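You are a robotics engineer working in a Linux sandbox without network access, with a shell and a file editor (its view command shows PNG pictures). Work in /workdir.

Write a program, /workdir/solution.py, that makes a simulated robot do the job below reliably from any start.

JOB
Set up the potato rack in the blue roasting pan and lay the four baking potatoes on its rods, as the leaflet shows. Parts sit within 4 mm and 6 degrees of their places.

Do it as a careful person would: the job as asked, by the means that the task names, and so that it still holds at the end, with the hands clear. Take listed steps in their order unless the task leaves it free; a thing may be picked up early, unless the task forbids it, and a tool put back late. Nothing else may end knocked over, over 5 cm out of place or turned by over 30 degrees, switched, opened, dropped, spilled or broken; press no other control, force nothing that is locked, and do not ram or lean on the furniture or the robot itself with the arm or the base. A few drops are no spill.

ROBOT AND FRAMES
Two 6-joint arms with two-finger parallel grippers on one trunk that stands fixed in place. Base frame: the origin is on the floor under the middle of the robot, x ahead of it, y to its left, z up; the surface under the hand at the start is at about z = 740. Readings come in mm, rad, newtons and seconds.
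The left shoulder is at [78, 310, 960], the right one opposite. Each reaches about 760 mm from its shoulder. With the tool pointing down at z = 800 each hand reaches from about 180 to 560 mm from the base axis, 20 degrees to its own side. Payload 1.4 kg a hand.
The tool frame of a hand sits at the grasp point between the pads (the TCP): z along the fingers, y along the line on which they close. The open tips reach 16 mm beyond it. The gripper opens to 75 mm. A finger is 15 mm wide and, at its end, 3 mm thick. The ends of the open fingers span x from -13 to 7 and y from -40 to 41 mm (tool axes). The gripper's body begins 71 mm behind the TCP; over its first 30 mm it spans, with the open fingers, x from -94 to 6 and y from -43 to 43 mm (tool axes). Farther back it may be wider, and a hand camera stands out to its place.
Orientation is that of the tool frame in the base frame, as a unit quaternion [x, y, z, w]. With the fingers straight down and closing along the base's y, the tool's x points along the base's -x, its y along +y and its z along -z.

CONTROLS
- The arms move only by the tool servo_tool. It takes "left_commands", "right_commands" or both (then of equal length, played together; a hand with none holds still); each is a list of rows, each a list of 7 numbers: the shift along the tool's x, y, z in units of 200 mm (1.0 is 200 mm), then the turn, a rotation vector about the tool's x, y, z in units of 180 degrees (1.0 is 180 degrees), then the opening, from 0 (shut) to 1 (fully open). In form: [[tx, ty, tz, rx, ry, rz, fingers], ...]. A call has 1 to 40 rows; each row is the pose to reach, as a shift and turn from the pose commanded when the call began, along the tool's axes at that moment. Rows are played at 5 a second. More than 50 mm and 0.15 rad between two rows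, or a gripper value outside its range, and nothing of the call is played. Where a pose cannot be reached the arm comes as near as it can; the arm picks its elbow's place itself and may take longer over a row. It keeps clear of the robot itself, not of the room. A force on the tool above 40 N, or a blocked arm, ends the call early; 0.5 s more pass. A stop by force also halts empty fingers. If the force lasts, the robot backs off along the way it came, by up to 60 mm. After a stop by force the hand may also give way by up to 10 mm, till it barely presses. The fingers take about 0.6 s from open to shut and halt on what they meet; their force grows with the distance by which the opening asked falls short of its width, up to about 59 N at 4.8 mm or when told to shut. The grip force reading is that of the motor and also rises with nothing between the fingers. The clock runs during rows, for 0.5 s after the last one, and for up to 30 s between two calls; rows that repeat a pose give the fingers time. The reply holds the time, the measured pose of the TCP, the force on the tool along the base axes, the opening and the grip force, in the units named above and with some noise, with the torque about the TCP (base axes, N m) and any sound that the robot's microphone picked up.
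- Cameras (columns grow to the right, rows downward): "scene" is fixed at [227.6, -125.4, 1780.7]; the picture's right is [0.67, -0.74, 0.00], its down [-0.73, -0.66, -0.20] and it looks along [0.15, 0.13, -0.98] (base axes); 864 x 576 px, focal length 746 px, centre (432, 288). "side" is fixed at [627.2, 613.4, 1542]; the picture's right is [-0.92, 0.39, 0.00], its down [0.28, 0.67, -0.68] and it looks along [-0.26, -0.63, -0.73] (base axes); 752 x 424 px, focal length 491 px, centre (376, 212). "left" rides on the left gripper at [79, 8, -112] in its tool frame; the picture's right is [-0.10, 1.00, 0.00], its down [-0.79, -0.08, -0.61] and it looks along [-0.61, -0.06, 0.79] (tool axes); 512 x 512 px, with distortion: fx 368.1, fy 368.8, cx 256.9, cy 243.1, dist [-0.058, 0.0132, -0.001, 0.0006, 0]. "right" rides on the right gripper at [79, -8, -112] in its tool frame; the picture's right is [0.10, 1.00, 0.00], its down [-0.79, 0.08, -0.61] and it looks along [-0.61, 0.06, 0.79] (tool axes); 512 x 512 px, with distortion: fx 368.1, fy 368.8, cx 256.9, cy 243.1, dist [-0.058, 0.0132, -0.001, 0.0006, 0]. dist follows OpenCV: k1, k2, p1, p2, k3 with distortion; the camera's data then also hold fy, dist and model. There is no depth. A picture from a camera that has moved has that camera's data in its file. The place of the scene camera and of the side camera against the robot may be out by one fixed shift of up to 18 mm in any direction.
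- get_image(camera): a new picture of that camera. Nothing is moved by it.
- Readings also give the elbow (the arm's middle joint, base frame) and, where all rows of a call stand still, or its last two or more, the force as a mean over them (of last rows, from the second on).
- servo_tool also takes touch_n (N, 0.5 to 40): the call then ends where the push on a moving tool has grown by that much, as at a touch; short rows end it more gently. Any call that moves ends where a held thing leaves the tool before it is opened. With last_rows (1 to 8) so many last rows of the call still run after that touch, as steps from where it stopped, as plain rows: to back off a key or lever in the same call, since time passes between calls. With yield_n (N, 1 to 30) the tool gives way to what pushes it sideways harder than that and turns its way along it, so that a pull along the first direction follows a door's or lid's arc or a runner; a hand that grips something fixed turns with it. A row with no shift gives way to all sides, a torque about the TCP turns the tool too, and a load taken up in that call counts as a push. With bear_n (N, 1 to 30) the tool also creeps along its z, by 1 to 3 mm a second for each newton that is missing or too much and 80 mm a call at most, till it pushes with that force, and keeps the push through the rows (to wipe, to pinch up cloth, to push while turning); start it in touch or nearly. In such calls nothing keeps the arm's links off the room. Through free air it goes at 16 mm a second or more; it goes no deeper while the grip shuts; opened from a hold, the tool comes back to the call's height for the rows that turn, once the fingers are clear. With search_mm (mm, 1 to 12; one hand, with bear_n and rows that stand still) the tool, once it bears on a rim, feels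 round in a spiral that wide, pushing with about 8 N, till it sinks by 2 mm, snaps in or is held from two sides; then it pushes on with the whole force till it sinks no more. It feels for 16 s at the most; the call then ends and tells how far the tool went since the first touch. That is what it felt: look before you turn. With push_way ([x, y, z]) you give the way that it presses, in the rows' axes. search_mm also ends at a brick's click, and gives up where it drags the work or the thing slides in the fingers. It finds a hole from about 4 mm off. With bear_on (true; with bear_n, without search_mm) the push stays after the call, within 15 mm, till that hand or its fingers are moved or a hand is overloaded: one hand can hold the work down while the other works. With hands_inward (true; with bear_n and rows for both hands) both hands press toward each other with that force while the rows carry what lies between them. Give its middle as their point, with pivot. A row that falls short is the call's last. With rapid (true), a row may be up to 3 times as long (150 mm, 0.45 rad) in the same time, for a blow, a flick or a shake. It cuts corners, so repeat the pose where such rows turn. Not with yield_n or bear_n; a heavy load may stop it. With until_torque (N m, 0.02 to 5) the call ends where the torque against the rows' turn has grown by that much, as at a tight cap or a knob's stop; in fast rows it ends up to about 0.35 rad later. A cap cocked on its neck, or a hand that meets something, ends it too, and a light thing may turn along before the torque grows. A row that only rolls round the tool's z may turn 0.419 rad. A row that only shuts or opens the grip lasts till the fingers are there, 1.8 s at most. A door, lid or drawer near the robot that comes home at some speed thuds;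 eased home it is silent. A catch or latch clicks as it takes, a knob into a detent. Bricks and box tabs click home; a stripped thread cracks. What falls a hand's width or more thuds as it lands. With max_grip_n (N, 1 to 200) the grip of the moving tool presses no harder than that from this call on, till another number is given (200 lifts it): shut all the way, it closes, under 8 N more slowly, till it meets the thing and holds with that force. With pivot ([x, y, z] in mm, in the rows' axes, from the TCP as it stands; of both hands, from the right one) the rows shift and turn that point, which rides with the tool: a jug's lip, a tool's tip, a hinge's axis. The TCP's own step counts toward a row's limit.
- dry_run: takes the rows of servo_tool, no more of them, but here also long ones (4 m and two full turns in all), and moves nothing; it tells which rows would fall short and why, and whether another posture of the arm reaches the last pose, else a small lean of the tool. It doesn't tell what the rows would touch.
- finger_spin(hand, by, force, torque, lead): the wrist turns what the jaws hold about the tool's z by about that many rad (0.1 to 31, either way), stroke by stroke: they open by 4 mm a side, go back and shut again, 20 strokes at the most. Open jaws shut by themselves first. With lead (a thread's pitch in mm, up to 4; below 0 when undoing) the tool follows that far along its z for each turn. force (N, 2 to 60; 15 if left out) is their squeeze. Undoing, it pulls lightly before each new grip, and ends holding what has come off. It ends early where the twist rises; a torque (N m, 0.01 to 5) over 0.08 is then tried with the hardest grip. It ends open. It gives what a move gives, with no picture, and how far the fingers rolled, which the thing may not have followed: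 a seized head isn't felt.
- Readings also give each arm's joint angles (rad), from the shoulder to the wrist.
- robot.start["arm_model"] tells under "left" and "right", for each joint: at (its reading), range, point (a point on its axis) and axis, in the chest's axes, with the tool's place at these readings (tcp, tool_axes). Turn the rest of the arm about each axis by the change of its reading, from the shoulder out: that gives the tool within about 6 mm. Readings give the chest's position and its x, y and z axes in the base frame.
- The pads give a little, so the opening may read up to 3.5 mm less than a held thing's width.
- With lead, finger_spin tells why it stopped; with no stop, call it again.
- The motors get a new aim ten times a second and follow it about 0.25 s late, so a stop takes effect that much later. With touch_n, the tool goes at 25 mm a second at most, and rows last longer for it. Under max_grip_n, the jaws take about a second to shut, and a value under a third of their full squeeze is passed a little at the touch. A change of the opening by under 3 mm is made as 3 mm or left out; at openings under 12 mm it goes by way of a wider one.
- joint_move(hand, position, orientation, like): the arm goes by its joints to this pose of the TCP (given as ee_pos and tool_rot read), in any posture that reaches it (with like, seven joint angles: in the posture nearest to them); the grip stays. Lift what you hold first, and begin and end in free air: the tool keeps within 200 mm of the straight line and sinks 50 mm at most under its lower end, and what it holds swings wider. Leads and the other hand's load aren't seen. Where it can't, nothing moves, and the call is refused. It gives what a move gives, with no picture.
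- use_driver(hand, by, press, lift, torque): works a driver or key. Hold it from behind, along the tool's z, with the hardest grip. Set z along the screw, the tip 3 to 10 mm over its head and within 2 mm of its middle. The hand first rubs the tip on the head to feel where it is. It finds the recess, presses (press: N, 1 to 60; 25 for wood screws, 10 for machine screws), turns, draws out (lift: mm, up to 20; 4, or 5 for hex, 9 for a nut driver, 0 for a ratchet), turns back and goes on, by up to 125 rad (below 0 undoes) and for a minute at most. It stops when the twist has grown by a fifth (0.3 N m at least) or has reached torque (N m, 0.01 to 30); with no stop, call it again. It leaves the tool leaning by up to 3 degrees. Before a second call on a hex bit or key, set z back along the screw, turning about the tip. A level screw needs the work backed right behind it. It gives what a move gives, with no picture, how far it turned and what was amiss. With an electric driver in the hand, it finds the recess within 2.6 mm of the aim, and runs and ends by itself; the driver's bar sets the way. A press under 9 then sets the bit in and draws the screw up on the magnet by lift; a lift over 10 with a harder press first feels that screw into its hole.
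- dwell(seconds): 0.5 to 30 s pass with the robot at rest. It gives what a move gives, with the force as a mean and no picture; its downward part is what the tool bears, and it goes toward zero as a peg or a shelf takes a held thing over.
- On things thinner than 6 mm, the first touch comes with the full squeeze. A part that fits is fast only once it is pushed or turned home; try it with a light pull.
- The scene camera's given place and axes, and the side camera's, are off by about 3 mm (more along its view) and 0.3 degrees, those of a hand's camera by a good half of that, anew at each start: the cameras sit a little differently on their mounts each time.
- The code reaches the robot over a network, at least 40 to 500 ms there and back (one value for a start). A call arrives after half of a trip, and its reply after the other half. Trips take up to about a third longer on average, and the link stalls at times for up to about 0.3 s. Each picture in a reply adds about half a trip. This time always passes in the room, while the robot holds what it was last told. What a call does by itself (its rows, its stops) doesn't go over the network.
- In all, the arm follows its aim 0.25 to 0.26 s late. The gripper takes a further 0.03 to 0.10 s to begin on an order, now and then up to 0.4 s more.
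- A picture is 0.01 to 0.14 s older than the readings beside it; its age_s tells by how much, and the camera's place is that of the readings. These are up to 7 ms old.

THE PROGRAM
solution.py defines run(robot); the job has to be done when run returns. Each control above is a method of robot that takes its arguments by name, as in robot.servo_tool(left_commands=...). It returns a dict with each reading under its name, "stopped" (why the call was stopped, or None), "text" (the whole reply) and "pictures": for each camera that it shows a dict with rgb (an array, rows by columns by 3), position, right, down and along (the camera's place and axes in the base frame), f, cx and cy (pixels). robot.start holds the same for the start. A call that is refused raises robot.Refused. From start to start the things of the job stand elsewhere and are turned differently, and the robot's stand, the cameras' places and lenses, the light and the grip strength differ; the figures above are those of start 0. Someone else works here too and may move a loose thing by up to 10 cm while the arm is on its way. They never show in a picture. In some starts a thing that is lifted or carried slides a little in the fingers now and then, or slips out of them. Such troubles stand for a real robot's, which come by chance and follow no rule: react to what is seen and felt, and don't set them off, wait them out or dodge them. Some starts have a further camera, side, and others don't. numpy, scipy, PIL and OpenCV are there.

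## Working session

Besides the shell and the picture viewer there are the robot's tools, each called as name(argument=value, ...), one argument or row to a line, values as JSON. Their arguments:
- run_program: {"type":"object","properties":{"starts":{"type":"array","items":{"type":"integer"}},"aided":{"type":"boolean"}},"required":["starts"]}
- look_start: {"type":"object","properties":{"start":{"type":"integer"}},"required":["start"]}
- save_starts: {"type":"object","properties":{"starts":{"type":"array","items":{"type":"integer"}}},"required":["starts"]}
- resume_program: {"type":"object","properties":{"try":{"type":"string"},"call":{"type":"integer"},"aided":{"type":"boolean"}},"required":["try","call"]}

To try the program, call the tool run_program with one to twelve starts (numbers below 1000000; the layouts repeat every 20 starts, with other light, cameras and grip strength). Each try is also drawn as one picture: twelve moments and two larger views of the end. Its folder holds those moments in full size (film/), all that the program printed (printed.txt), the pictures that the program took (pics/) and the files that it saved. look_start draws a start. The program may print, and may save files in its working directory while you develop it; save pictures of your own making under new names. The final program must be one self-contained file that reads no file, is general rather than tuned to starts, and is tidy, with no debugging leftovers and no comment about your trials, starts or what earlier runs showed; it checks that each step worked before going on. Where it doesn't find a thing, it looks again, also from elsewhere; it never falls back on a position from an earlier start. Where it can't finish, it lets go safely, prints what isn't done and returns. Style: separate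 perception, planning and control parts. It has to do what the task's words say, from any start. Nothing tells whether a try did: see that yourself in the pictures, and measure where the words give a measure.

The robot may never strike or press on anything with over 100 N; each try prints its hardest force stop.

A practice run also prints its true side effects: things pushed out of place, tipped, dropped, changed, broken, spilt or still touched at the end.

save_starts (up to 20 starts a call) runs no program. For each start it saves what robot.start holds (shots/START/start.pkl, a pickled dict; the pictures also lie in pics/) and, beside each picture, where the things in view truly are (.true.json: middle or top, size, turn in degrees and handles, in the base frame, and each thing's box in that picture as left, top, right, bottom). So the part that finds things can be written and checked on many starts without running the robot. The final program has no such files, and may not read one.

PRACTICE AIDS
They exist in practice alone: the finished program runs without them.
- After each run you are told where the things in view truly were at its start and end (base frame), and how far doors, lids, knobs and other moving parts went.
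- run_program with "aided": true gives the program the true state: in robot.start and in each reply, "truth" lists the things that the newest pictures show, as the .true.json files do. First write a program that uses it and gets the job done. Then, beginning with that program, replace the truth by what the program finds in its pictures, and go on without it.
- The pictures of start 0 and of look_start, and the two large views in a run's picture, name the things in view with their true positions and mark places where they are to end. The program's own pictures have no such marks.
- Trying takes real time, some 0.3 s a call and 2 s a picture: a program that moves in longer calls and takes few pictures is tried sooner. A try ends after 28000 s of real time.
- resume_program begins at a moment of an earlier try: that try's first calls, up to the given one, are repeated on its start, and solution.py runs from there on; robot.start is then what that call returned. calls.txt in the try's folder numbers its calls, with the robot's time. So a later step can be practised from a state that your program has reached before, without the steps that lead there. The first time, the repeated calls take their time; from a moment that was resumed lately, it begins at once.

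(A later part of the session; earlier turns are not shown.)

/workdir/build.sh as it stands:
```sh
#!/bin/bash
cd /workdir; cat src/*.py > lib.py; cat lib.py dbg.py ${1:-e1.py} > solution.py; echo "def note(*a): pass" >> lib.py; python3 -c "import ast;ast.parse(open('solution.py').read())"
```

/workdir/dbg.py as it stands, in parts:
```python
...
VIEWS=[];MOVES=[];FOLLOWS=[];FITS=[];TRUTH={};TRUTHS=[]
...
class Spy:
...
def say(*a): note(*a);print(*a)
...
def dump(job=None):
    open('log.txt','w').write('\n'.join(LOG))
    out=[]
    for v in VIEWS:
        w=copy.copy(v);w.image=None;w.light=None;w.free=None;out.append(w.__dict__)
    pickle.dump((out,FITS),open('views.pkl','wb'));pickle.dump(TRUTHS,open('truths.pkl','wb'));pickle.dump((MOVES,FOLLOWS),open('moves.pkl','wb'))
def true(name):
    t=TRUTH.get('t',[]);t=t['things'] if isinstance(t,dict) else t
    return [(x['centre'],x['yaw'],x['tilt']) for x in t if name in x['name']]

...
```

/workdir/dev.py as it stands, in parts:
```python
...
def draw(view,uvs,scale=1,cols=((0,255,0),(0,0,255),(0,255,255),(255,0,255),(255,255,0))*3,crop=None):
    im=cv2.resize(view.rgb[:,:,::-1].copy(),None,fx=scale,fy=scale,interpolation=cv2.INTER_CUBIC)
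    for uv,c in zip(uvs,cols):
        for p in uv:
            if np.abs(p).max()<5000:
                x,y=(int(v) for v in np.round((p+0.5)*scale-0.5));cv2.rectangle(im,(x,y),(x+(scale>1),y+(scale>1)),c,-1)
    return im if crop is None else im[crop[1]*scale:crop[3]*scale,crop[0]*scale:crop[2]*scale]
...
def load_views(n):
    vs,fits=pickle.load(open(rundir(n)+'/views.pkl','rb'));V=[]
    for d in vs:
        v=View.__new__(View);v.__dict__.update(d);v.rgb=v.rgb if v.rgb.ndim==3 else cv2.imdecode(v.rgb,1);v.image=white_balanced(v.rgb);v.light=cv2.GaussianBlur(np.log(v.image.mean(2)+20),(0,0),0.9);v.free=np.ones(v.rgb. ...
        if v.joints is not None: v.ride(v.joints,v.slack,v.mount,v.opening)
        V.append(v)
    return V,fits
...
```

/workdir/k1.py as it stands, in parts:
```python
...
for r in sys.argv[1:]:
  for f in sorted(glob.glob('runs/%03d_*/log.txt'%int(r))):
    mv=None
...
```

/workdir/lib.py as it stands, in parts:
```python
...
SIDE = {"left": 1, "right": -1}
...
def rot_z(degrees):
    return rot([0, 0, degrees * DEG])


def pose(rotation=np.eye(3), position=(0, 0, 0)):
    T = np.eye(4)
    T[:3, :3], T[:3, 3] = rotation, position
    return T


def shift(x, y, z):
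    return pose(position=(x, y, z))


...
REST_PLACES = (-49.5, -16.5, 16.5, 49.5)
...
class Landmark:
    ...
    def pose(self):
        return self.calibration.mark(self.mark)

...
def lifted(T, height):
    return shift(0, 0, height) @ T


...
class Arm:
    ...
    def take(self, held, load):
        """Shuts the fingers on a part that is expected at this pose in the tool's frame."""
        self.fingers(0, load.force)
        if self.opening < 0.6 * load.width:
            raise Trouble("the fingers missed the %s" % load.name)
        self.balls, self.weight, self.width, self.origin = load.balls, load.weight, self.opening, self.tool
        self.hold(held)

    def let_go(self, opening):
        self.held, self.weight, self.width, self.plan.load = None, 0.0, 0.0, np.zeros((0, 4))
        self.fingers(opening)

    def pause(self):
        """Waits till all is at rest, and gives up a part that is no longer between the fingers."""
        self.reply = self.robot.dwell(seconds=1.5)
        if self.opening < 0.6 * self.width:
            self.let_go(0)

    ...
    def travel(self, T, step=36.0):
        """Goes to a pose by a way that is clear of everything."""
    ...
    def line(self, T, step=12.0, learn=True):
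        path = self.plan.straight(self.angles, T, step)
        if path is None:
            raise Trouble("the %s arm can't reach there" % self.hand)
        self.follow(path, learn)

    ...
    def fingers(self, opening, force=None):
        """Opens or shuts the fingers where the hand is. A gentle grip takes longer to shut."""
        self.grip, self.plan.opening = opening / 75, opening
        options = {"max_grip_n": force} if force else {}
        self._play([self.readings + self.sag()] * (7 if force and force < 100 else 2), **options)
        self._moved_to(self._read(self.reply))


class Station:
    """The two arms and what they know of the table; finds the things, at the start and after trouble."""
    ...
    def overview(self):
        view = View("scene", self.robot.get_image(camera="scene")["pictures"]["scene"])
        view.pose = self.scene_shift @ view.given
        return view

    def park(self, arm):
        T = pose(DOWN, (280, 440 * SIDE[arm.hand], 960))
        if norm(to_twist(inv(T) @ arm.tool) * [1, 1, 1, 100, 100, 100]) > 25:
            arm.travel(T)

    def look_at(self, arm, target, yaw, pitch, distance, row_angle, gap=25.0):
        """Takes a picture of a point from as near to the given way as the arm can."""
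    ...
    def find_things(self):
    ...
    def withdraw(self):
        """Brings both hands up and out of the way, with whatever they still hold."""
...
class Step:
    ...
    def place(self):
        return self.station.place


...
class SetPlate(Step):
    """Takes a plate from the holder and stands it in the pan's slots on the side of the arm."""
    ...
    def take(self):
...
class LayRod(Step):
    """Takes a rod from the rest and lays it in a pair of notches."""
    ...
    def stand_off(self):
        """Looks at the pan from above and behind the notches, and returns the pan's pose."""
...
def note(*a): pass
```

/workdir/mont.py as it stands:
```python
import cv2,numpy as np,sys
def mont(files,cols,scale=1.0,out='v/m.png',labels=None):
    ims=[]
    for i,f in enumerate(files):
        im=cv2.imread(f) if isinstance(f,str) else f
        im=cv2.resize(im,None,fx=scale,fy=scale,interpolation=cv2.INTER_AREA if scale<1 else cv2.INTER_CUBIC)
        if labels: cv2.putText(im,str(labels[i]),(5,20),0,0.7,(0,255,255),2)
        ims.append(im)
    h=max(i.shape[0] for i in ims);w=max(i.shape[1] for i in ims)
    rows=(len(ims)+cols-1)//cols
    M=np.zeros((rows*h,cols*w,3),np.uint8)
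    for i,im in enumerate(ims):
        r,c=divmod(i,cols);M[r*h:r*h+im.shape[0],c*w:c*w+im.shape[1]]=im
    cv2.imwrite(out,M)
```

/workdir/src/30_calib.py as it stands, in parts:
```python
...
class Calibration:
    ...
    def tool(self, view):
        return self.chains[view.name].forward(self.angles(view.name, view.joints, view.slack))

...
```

```bash
cd /workdir && ls runs | wc -l; grep -H -E "left the tool|has left it|TROUBLE" runs/*/log.txt | cut -c1-200 | sed 's#runs/##; s#/log.txt##' | tail -70; cat dev.py | head -80
```

```text
88
023_start44:TROUBLE rod 2 the fingers missed the rod 38
023_start44:TROUBLE rod 2 the fingers missed the rod 39
023_start44:TROUBLE rod 2 the fingers missed the rod 40
023_start45:TROUBLE rod 2 the rod isn't seen to lie in its notches 39
023_start45:TROUBLE rod 2 the fingers missed the rod 40
023_start45:TROUBLE rod 2 the fingers missed the rod 41
023_start45:TROUBLE rod 2 the fingers missed the rod 42
023_start45:TROUBLE rod 2 the fingers missed the rod 43
023_start46:TROUBLE rod 1 the rod isn't seen to lie in its notches 27
023_start46:TROUBLE rod 1 the fingers missed the rod 28
023_start46:TROUBLE rod 1 the fingers missed the rod 29
023_start46:TROUBLE rod 1 the fingers missed the rod 30
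023_start46:TROUBLE rod 1 the fingers missed the rod 31
023_start47:TROUBLE rod 1 the rod isn't seen to lie in its notches 29
023_start47:TROUBLE rod 1 the fingers missed the rod 30
023_start47:TROUBLE rod 1 the fingers missed the rod 31
023_start47:TROUBLE rod 1 the fingers missed the rod 32
023_start47:TROUBLE rod 1 the fingers missed the rod 33
023_start48:TROUBLE rod 1 the rod isn't seen to lie in its notches 30
023_start48:TROUBLE rod 1 the fingers missed the rod 31
023_start48:TROUBLE rod 1 the fingers missed the rod 32
023_start48:TROUBLE rod 1 the fingers missed the rod 33
023_start48:TROUBLE rod 1 the fingers missed the rod 34
023_start49:TROUBLE rod 2 the rod isn't seen to lie in its notches 36
023_start49:TROUBLE rod 2 the fingers missed the rod 37
023_start49:TROUBLE rod 2 the fingers missed the rod 38
023_start49:TROUBLE rod 2 the fingers missed the rod 39
023_start49:TROUBLE rod 2 the fingers missed the rod 40
023_start50:TROUBLE rod 2 the rod isn't seen to lie in its notches 34
023_start50:TROUBLE rod 2 the fingers missed the rod 35
023_start50:TROUBLE rod 2 the fingers missed the rod 36
023_start50:TROUBLE rod 2 the fingers missed the rod 37
023_start50:TROUBLE rod 2 the fingers missed the rod 38
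023_start52:TROUBLE rod 2 the rod isn't seen to lie in its notches 37
023_start52:TROUBLE rod 2 the fingers missed the rod 38
023_start52:TROUBLE rod 2 the fingers missed the rod 39
023_start52:TROUBLE rod 2 the fingers missed the rod 40
023_start52:TROUBLE rod 2 the fingers missed the rod 41
023_start53:TROUBLE the left plate the plate isn't seen to stand in its slots 22
023_start53:TROUBLE the left plate the plate isn't seen to stand in its slots 25
023_start53:TROUBLE the left plate the plate isn't seen to stand in its slots 28
023_start53:TROUBLE the left plate the plate isn't seen to stand in its slots 31
023_start53:TROUBLE the left plate the plate isn't seen to stand in its slots 34
024_start41:TROUBLE rod 3 the plate isn't where it was 45
024_start41:TROUBLE rod 3 the plate isn't where it was 49
024_start41:TROUBLE rod 3 the plate isn't where it was 53
024_start41:TROUBLE rod 3 the plate isn't where it was 57
024_start41:TROUBLE rod 3 the plate isn't where it was 61
024_start42:TROUBLE rod 3 the rod isn't seen to lie in its notches 53
024_start42:TROUBLE rod 3 the fingers missed the rod 54
024_start42:TROUBLE rod 3 the fingers missed the rod 55
024_start42:TROUBLE rod 3 the fingers missed the rod 56
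024_start42:TROUBLE rod 3 the fingers missed the rod 57
026_start44:TROUBLE the potatoes the potato isn't where the fingers took it 131
026_start44:TROUBLE the potatoes the potato isn't where the fingers took it 133
026_start44:TROUBLE the potatoes the potato isn't where the fingers took it 147
026_start44:TROUBLE the potatoes the potato isn't where the fingers took it 148
026_start47:TROUBLE the potatoes 0 not on the rods, 1 lying askew 103
026_start48:TROUBLE the potatoes 0 not on the rods, 1 lying askew 258
026_start48:TROUBLE the potatoes 0 not on the rods, 1 lying askew 260
026_start48:TROUBLE the potatoes 0 not on the rods, 1 lying askew 262
026_start49:TROUBLE the potatoes 0 not on the rods, 1 lying askew 115
027_start45:TROUBLE the potatoes the potato isn't where the fingers took it 63
027_start54:  !! 29 stopped in row 6 (right hand): the held thing left the tool; the commanded pose is now the measured one []
027_start54:TROUBLE the right plate the move ended early: stopped in row 6 (right hand): the held thing left the tool; the commanded pose is now the measured one 9
027_start54:TROUBLE the right plate the holder isn't where it was 10
027_start54:TROUBLE the right plate the holder isn't where it was 11
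027_start54:TROUBLE the right plate the holder isn't where it was 12
027_start54:TROUBLE the right plate the holder isn't where it was 13
027_start55:TROUBLE the potatoes the potato doesn't come down between the rods 107
from lib import *
import pickle
from mont import mont
np.set_printoptions(precision=2,suppress=True,linewidth=170)
def draw(view,uvs,scale=1,cols=((0,255,0),(0,0,255),(0,255,255),(255,0,255),(255,255,0))*3,crop=None):
    im=cv2.resize(view.rgb[:,:,::-1].copy(),None,fx=scale,fy=scale,interpolation=cv2.INTER_CUBIC)
    for uv,c in zip(uvs,cols):
        for p in uv:
            if np.abs(p).max()<5000:
                x,y=(int(v) for v in np.round((p+0.5)*scale-0.5));cv2.rectangle(im,(x,y),(x+(scale>1),y+(scale>1)),c,-1)
    return im if crop is None else im[crop[1]*scale:crop[3]*scale,crop[0]*scale:crop[2]*scale]
def old_views(run,start):
    st=pickle.load(open(f'shots/{start}/start.pkl','rb'));ch={h:Chain(st,h) for h in HANDS};V=[];prev={}
    for t,c,r,last,cmd in pickle.load(open(f'runs/{run}/log.pkl','rb')):
        v=View(r['pictures'][c]);v.name=c;v.tag=t
        if c in HANDS:
            v.joints=read_joints(ch[c],last,c);v.mount=inv(ch[c].forward(v.joints))@v.given;v.opening=last[c+'_gripper_width']
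        V.append(v)
    return ch,V
def old_views(run,start):
    st=pickle.load(open(f'shots/{start}/start.pkl','rb'));ch={h:Chain(st,h) for h in HANDS};V=[];prev={}
    for t,c,r,last,cmd in pickle.load(open(f'runs/{run}/log.pkl','rb')):
        v=View(c,r['pictures'][c]);v.tag=t
        if c in HANDS:
            q=read_joints(ch[c],last,c);v.opening=last[c+'_gripper_width'];pq=prev.get(c,q);prev[c]=q;v.ride(q,np.clip((q-pq)/(0.3*DEG),-1,1),inv(ch[c].forward(q))@v.given,v.opening)
        V.append(v)
    return ch,V
def tw(T):
    t=to_twist(T);return np.r_[t[:3],t[3:]/DEG]
def show(v,shapes,T,scale=2,crop=None,reach=3):
    U=[];M=[]
    for sh in shapes:
        p,uv,n=sh.outline(v,T)
        if len(p): o,ok=sh.match(v,uv,n,reach);U.append(uv);M.append((uv+n*o[:,None])[ok])
    return draw(v,[np.vstack(U),np.vstack(M)] if U else [],scale,crop=crop)
import json
def truth(i,name): return [x for x in json.load(open(f'shots/{i}/pics/000_scene.true.json'))['things'] if x['name']==name]
import glob
def rundir(n): return glob.glob(f'runs/{n:03d}_*' if isinstance(n,int) else f'runs/{n[0]:03d}_start{n[1]}')[0]
def load_views(n):
    vs,fits=pickle.load(open(rundir(n)+'/views.pkl','rb'));V=[]
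    for d in vs:
        v=View.__new__(View);v.__dict__.update(d);v.rgb=v.rgb if v.rgb.ndim==3 else cv2.imdecode(v.rgb,1);v.image=white_balanced(v.rgb);v.light=cv2.GaussianBlur(np.log(v.image.mean(2)+20),(0,0),0.9);v.free=np.ones(v.rgb.shape[:2],bool)
        if v.joints is not None: v.ride(v.joints,v.slack,v.mount,v.opening)
        V.append(v)
    return V,fits
def overlay(n,idx,scale=1,cols=3,out='v/a.png',crop=None,marks=True):
    V,F=load_views(n);ims=[]
    for i in idx:
        U=[f[1] for f in F if f[0]==i];M=[f[2] for f in F if f[0]==i]
        ims.append(draw(V[i],[np.vstack(U),np.vstack(M)] if U and marks else [],scale,crop=crop))
    mont(ims,cols,1.0,out,idx)
def follows(n,a=0,b=None):
    M,F=pickle.load(open(rundir(n)+'/moves.pkl','rb'))
    for k,f in list(enumerate(F))[a:b]:
        print(k,f['hand'][0],f['n'],'want',(f['goal']-f['a0'])/DEG,'miss',(f['a1']-f['goal'])/DEG,'aim-r',(f['aim']-f['r1'])/DEG,'droop',f['droop']/DEG)
```

```bash
cd /workdir && grep -H -E "!!" runs/*/log.txt | cut -c1-170 | sed 's#runs/##; s#/log.txt##' | tail -30; echo; grep -l "has left it" runs/*/log.txt; for r in 026_start44 027_start45 027_start55 026_start48; do echo == $r; grep -v "^   fit" runs/$r/log.txt | grep -B7 -A4 -m1 TROUBLE | cut -c1-190; done
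```

```text
016_start0:  !! 219 stopped in row 3 (right hand): the held thing left the tool; the commanded pose is now the measured one []
016_start11:  !! 56 stopped in row 6 (left hand): the held thing left the tool; the commanded pose is now the measured one []
027_start54:  !! 29 stopped in row 6 (right hand): the held thing left the tool; the commanded pose is now the measured one []

== 026_start44
MOVE right 0 (-38, 52) pitch 32 roll 0 cost 0.1
potato 126 True [-2.26 -1.83  1.06 -0.31  0.33 -1.7 ]
potato 127 True [ 0.19 -0.79  1.03 -0.16  0.28 -0.16]
potato 128 True [ 1.12 -0.08  2.13  0.3   2.88  0.08]
potato 129 True [-0.38 -0.08 -1.23 -0.17 -1.4   0.09]
rack seen 129 34 0.44 [-0.18  3.06  0.24 -0.01  0.    0.08]
potato 130 False [ 59.08  -1.63 100.9    0.49  -3.25   0.17]
TROUBLE the potatoes the potato isn't where the fingers took it 131
potato 131 True [-1.07  0.21 -0.96 -1.75  1.04  3.53]
rack seen 131 21 0.33 [ 0.12  1.6   0.45  0.03 -0.02  0.27]
potato 132 False [61.6  -4.62 97.24 -1.8  -1.93  2.83]
TROUBLE the potatoes the potato isn't where the fingers took it 133
== 027_start45
inspect 57 [  -6.94   -1.5    -0.65   -0.65  -19.94 -174.62]
inspect 58 [  -5.81   -1.97    0.36   -0.31  -20.18 -177.22]
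MOVE right 1 (38, 52) pitch 50 roll 0 cost 2.0
potato 59 True [-2.5   2.19  0.26  0.83 -0.25  0.6 ]
potato 60 True [ 0.54  0.46 -0.32 -0.05 -0.26 -0.17]
potato 61 True [-0.67  0.22 -0.45  0.37  0.23  0.13]
potato 62 False [208.82 154.4  -79.17  17.23  -9.22 -97.04]
TROUBLE the potatoes the potato isn't where the fingers took it 63
potato 63 True [-0.17 -1.2  -3.07 13.02 -1.07 -1.61]
rack seen 63 182 0.87 [-1.33  1.73  0.67 -0.05 -0.12  0.09]
potato 64 True [-0.32 -0.22 -0.05  0.52  0.41 -0.48]
rack seen 64 186 0.9 [ 0.31 -0.19 -0.01 -0.08 -0.2   0.15]
== 027_start55
rack seen 104 69 0.87 [ 0.05  0.   -0.39  0.   -0.03  0.01]
potato 105 True [-0.07  0.06  0.01  0.02  0.02  0.06]
rack seen 105 68 0.86 [-0.04  0.   -0.13 -0.   -0.03  0.01]
potato 106 True [ 0.09 -0.02 -0.01 -0.18 -0.01  0.08]
rack seen 106 72 0.92 [-0.16  0.    0.31  0.   -0.01  0.01]
aligned 4 63 [-1.35 -0.33  0.52 -0.11  0.12 -0.2 ]
sunk [ 3.    2.86  5.21  0.96 -0.79  0.26]
TROUBLE the potatoes the potato doesn't come down between the rods 107
potato 107 True [-0.97  0.2   0.22  0.16  0.32  0.17]
rack seen 107 35 0.29 [ 1.26 -1.    0.09  0.09  0.26  0.2 ]
potato 108 True [ 0.4   0.03 -0.06  0.04 -0.19  0.06]
rack seen 108 58 0.64 [-0.34 -0.09  1.77  0.    0.01  0.18]
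== 026_start48
potato 256 True [-0.1   0.38 -0.56 -0.    0.19  0.03]
laid 256 (-38, 52) [3.31 5.39 1.91] [ 1.68  0.63 -1.11] True ('TRUE', [0.0, 1.0, 0.0], 2, 4)
rack seen 257 46 0.92 [ 2.51 -1.35 -1.64 -0.13  0.09  0.1 ]
potato 257 True [ 0.5   0.48  0.75 -0.16  0.27  0.06]
laid 257 (38, -52) [-1.67  0.58  2.42] [-1.3  -4.49  3.2 ] False ('TRUE', [0.0, -2.0, 0.0], 3, 1)
potato 257 True [-0.04  0.45  0.4  -0.29 -0.16  0.37]
laid 257 (38, 52) [-1.03  0.01  0.95] [-0.29 -2.07  1.77] True ('TRUE', [0.0, -1.0, 0.0], 1, 2)
TROUBLE the potatoes 0 not on the rods, 1 lying askew 258
rack seen 258 96 0.83 [-0.67 -1.93  1.34 -0.11 -0.02 -0.07]
potato 258 True [-0.16  0.15 -0.33  0.07  0.16  0.2 ]
laid 258 (-38, 52) [3.39 5.55 2.1 ] [ 1.84  0.82 -1.42] True ('TRUE', [0.0, 1.0, 0.0], 2, 4)
potato 258 True [-0.05 -0.02 -0.12 -0.15  0.09 -0.02]
```

```bash
cd /workdir && cat > mv1.py <<'E'
# jumps of things that no hand was near, from the aided truths
from dev import *
import sys,os
for d in sorted(glob.glob('runs/0*_start*')):
    if not os.path.exists(d+'/truths.pkl'): continue
    try: T=pickle.load(open(d+'/truths.pkl','rb'))
    except Exception: continue
    first={};out=[]
    for n,t in T:
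        t=t['things'] if isinstance(t,dict) else t
        for x in t:
            if any(k in x['name'] for k in ('potato','rod','plate')) and 'rest' not in x['name'] and 'holder' not in x['name']: continue
            if sum(y['name']==x['name'] for y in t)>1: continue
            c=np.array(x['centre']);k=x['name']
            if k in first and norm(c-first[k])>8: out.append((n,k,(c-first[k]).round()));first[k]=c
            first.setdefault(k,c)
    if out: print(d,out[:4])
print(sorted({x['name'] for x in t}))
E
python3 mv1.py | cut -c1-260 | tail -20
```

```text
runs/013_start7 [(5, 'spacer sleeve', array([  0., -70.,   0.])), (76, 'spacer sleeve', array([ 0., 70.,  0.])), (168, 'spacer sleeve', array([  0., -70.,   0.]))]
runs/014_start7 [(5, 'spacer sleeve', array([  0., -70.,   0.])), (136, 'spacer sleeve', array([ 0., 70.,  0.])), (225, 'spacer sleeve', array([  0., -70.,   0.]))]
runs/015_start7 [(5, 'spacer sleeve', array([  0., -70.,   0.])), (82, 'spacer sleeve', array([ 0., 70.,  0.])), (174, 'spacer sleeve', array([  0., -70.,   0.]))]
runs/018_start7 [(5, 'spacer sleeve', array([  0., -70.,   0.])), (96, 'spacer sleeve', array([ 0., 70.,  0.])), (179, 'spacer sleeve', array([  0., -70.,   0.]))]
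['baking potato', 'disc rest', 'notched plate', 'press plunger', 'rack rod', 'ricing disc', 'roasting pan', 'spacer sleeve']
```

```bash
cd /workdir && python3 -c "
from dev import *
V,F=load_views((26,44));W,G=load_views((27,45))
mont([draw(v,[]) for v in (V[129],V[130],V[131],W[61],W[62],W[63])],3,0.8,'v/a.png',[129,130,131,61,62,63])
"; grep -A14 "potato 61 True" runs/027_start45/log.txt | cut -c1-150;  grep -A18 "rack seen 129" runs/026_start44/log.txt | cut -c1-150
```

```text
potato 61 True [-0.67  0.22 -0.45  0.37  0.23  0.13]
   fit [62] Skin 46 0.37 [ 0.32  0.47 -0.43  5.19  0.7   1.33]
   fit [62] Skin 21 0.28 [ 0. -0. -0. -0. -0.  0.]
   fit [62] Skin 45 0.36 [ 0.3   0.42 -0.4   5.18  0.66  1.23]
   fit [62] Skin 20 0.26 [ 0. -0. -0. -0. -0.  0.]
   fit [62] Skin 47 0.38 [ 0.29  0.4  -0.44  5.78  0.69  1.14]
   fit [62] Skin 20 0.26 [-0. -0. -0. -0. -0.  0.]
   fit [62] Skin 42 0.34 [ 0.04  0.64 -0.49  4.41  0.91  1.41]
   fit [62] Skin 17 0.22 [ 0.  0. -0.  0. -0. -0.]
   fit [62] Skin 33 0.26 [ 2.05 -1.87 -0.39 13.43 -1.46 -5.69]
   fit [62] Skin 26 0.21 [-2.45  0.07  0.84 -5.23 -3.15 -2.33]
   fit [62] Skin 35 0.28 [ 1.18 -2.54 -0.66 15.06 -1.06 -6.62]
   fit [62] Skin 17 0.14 [ -4.27   0.15   1.06 -11.05  -1.68  -1.28]
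   fit [62] Masked 28 0.57 [ 0.  0. -0.  0. -0. -0.]
potato 62 False [208.82 154.4  -79.17  17.23  -9.22 -97.04]
rack seen 129 34 0.44 [-0.18  3.06  0.24 -0.01  0.    0.08]
   fit [130] Skin 53 0.3 [-0.59 -0.02  0.96 -0.15  1.65 -0.08]
   fit [130] Skin 53 0.3 [-0.61 -0.    0.93 -0.16  1.61 -0.1 ]
   fit [130] Skin 53 0.3 [-0.58 -0.01  1.01 -0.12  1.7  -0.07]
   fit [130] Skin 52 0.29 [-0.64 -0.03  0.88 -0.16  1.58 -0.04]
   fit [130] Skin 50 0.29 [-0.63  0.04  1.01  0.09  1.8  -0.15]
   fit [130] Skin 51 0.29 [-0.64 -0.03  0.85 -0.17  1.53 -0.05]
   fit [130] Skin 49 0.28 [-0.72 -0.19  0.76 -0.23  1.47  0.26]
   fit [130] Skin 46 0.26 [-0.28 -0.06  1.41 -0.54  1.9  -0.  ]
   fit [130] Masked 37 0.43 [-0.  0.  0.  0. -0.  0.]
potato 130 False [ 59.08  -1.63 100.9    0.49  -3.25   0.17]
TROUBLE the potatoes the potato isn't where the fingers took it 131
   fit [-1] PanRim 67 0.5 [ 0.85 -0.95  0.01 -0.    0.    1.52]
   fit [-1] Wooden 62 0.95 [ 5.07 -3.46  0.   -0.   -0.    1.45]
   fit [-1] Wooden 76 1.0 [ 2.64 -0.75 -0.    0.   -0.   -0.28]
   fit [131] Skin 57 0.32 [-1.06  0.22 -0.91 -1.75  1.12  3.5 ]
   fit [131] Skin 17 0.19 [ 0. -0. -0.  0.  0. -0.]
   fit [131] Skin 60 0.34 [-1.07  0.21 -0.96 -1.75  1.04  3.53]
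   fit [131] Skin 18 0.2 [ 0. -0. -0.  0.  0. -0.]
```

View /workdir/v/a.png

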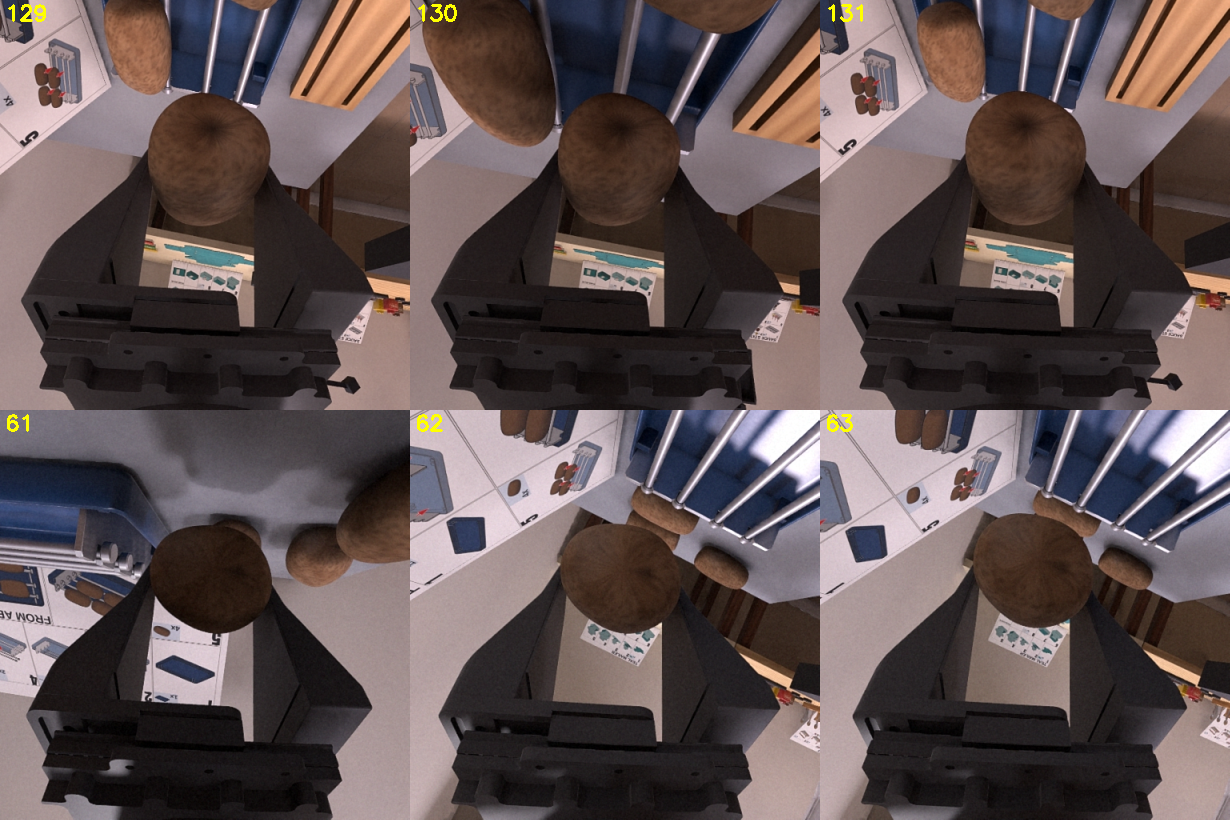

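```bash
cd /workdir && cat > e4.py <<'E'
import traceback
def drop(st,arm,tag,rng):
    arm.line(shift(*rng.normal(0,2.5,2),0)@arm.tool,12,False)
    at=(arm.tool@arm.held)[:3,3].copy()
    arm.let_go(arm.opening+7);arm.pause();st.withdraw()
    v=st.overview();v.index=len(VIEWS);v.truth=TRUTH.get('t');v.opening=0;VIEWS.append(v)
    idx=[v.index]
    a=st.arms['right' if at[1]<0 else 'left'];a.fingers(0)
    for yaw in (0,-60*SIDE[a.hand]):
        try: idx.append(st.look_at(a,[at[0],at[1],755],yaw,0,300,14,40).index)
        except Trouble as e: say('look',e)
    st.park(a)
    note('DROP',tag,at.tolist(),idx)
    DROPS.append((tag,at,idx,{k:getattr(st.place,k).pose for k in st.LANDMARKS}))
    say(tag,[(np.round(c).tolist(),y,t) for c,y,t in true('notched' if 'plate' in tag else 'rack rod') if t>2 or 'plate' in tag or abs(c[2]-762)>2])
DROPS=[]
def run(robot):
    try:
        st=Station(Spy(robot));st.find_things();seed=int(abs(st.place.pan.pose[0,3])*100);rng=np.random.default_rng(seed)
        rod=LayRod(st,1,REST_PLACES[-1],-21);rod.take();mode=rng.integers(3)
        if mode==1: rod.arm.travel(shift(30,70,20)@pose(rot_z(20),(0,0,0))@shift(0,0,0)@rod.arm.tool if 0 else shift(20,90,10)@rod.arm.tool@pose(rot_z(rng.normal(0,20))))
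        if mode==2: rod.stand_off()
        later=(rod,mode)
        drop(st,rod.arm,'rod%d'%mode,rng)
        hand,slot=(('right',24),('left',-24))[int(rng.random()<0.4)]
        p=SetPlate(st,hand,slot);p.take();over=rng.random()<0.25
        if over: p.arm.travel(lifted(st.place.pan.pose@p.seat@inv(p.arm.held),60))
        drop(st,p.arm,'plate %s %d'%(hand,over),rng)
        hand,slot=('left',-24) if hand=='right' else ('right',24)
        p=SetPlate(st,hand,slot);p.take()
        drop(st,p.arm,'plate %s second'%hand,rng)
    except Trouble as e: say('trouble',e)
    except Exception: say(traceback.format_exc())
    finally: dump();pickle.dump(DROPS,open('drops.pkl','wb'))
E
./build.sh e4.py
```

```text
(no output)
```

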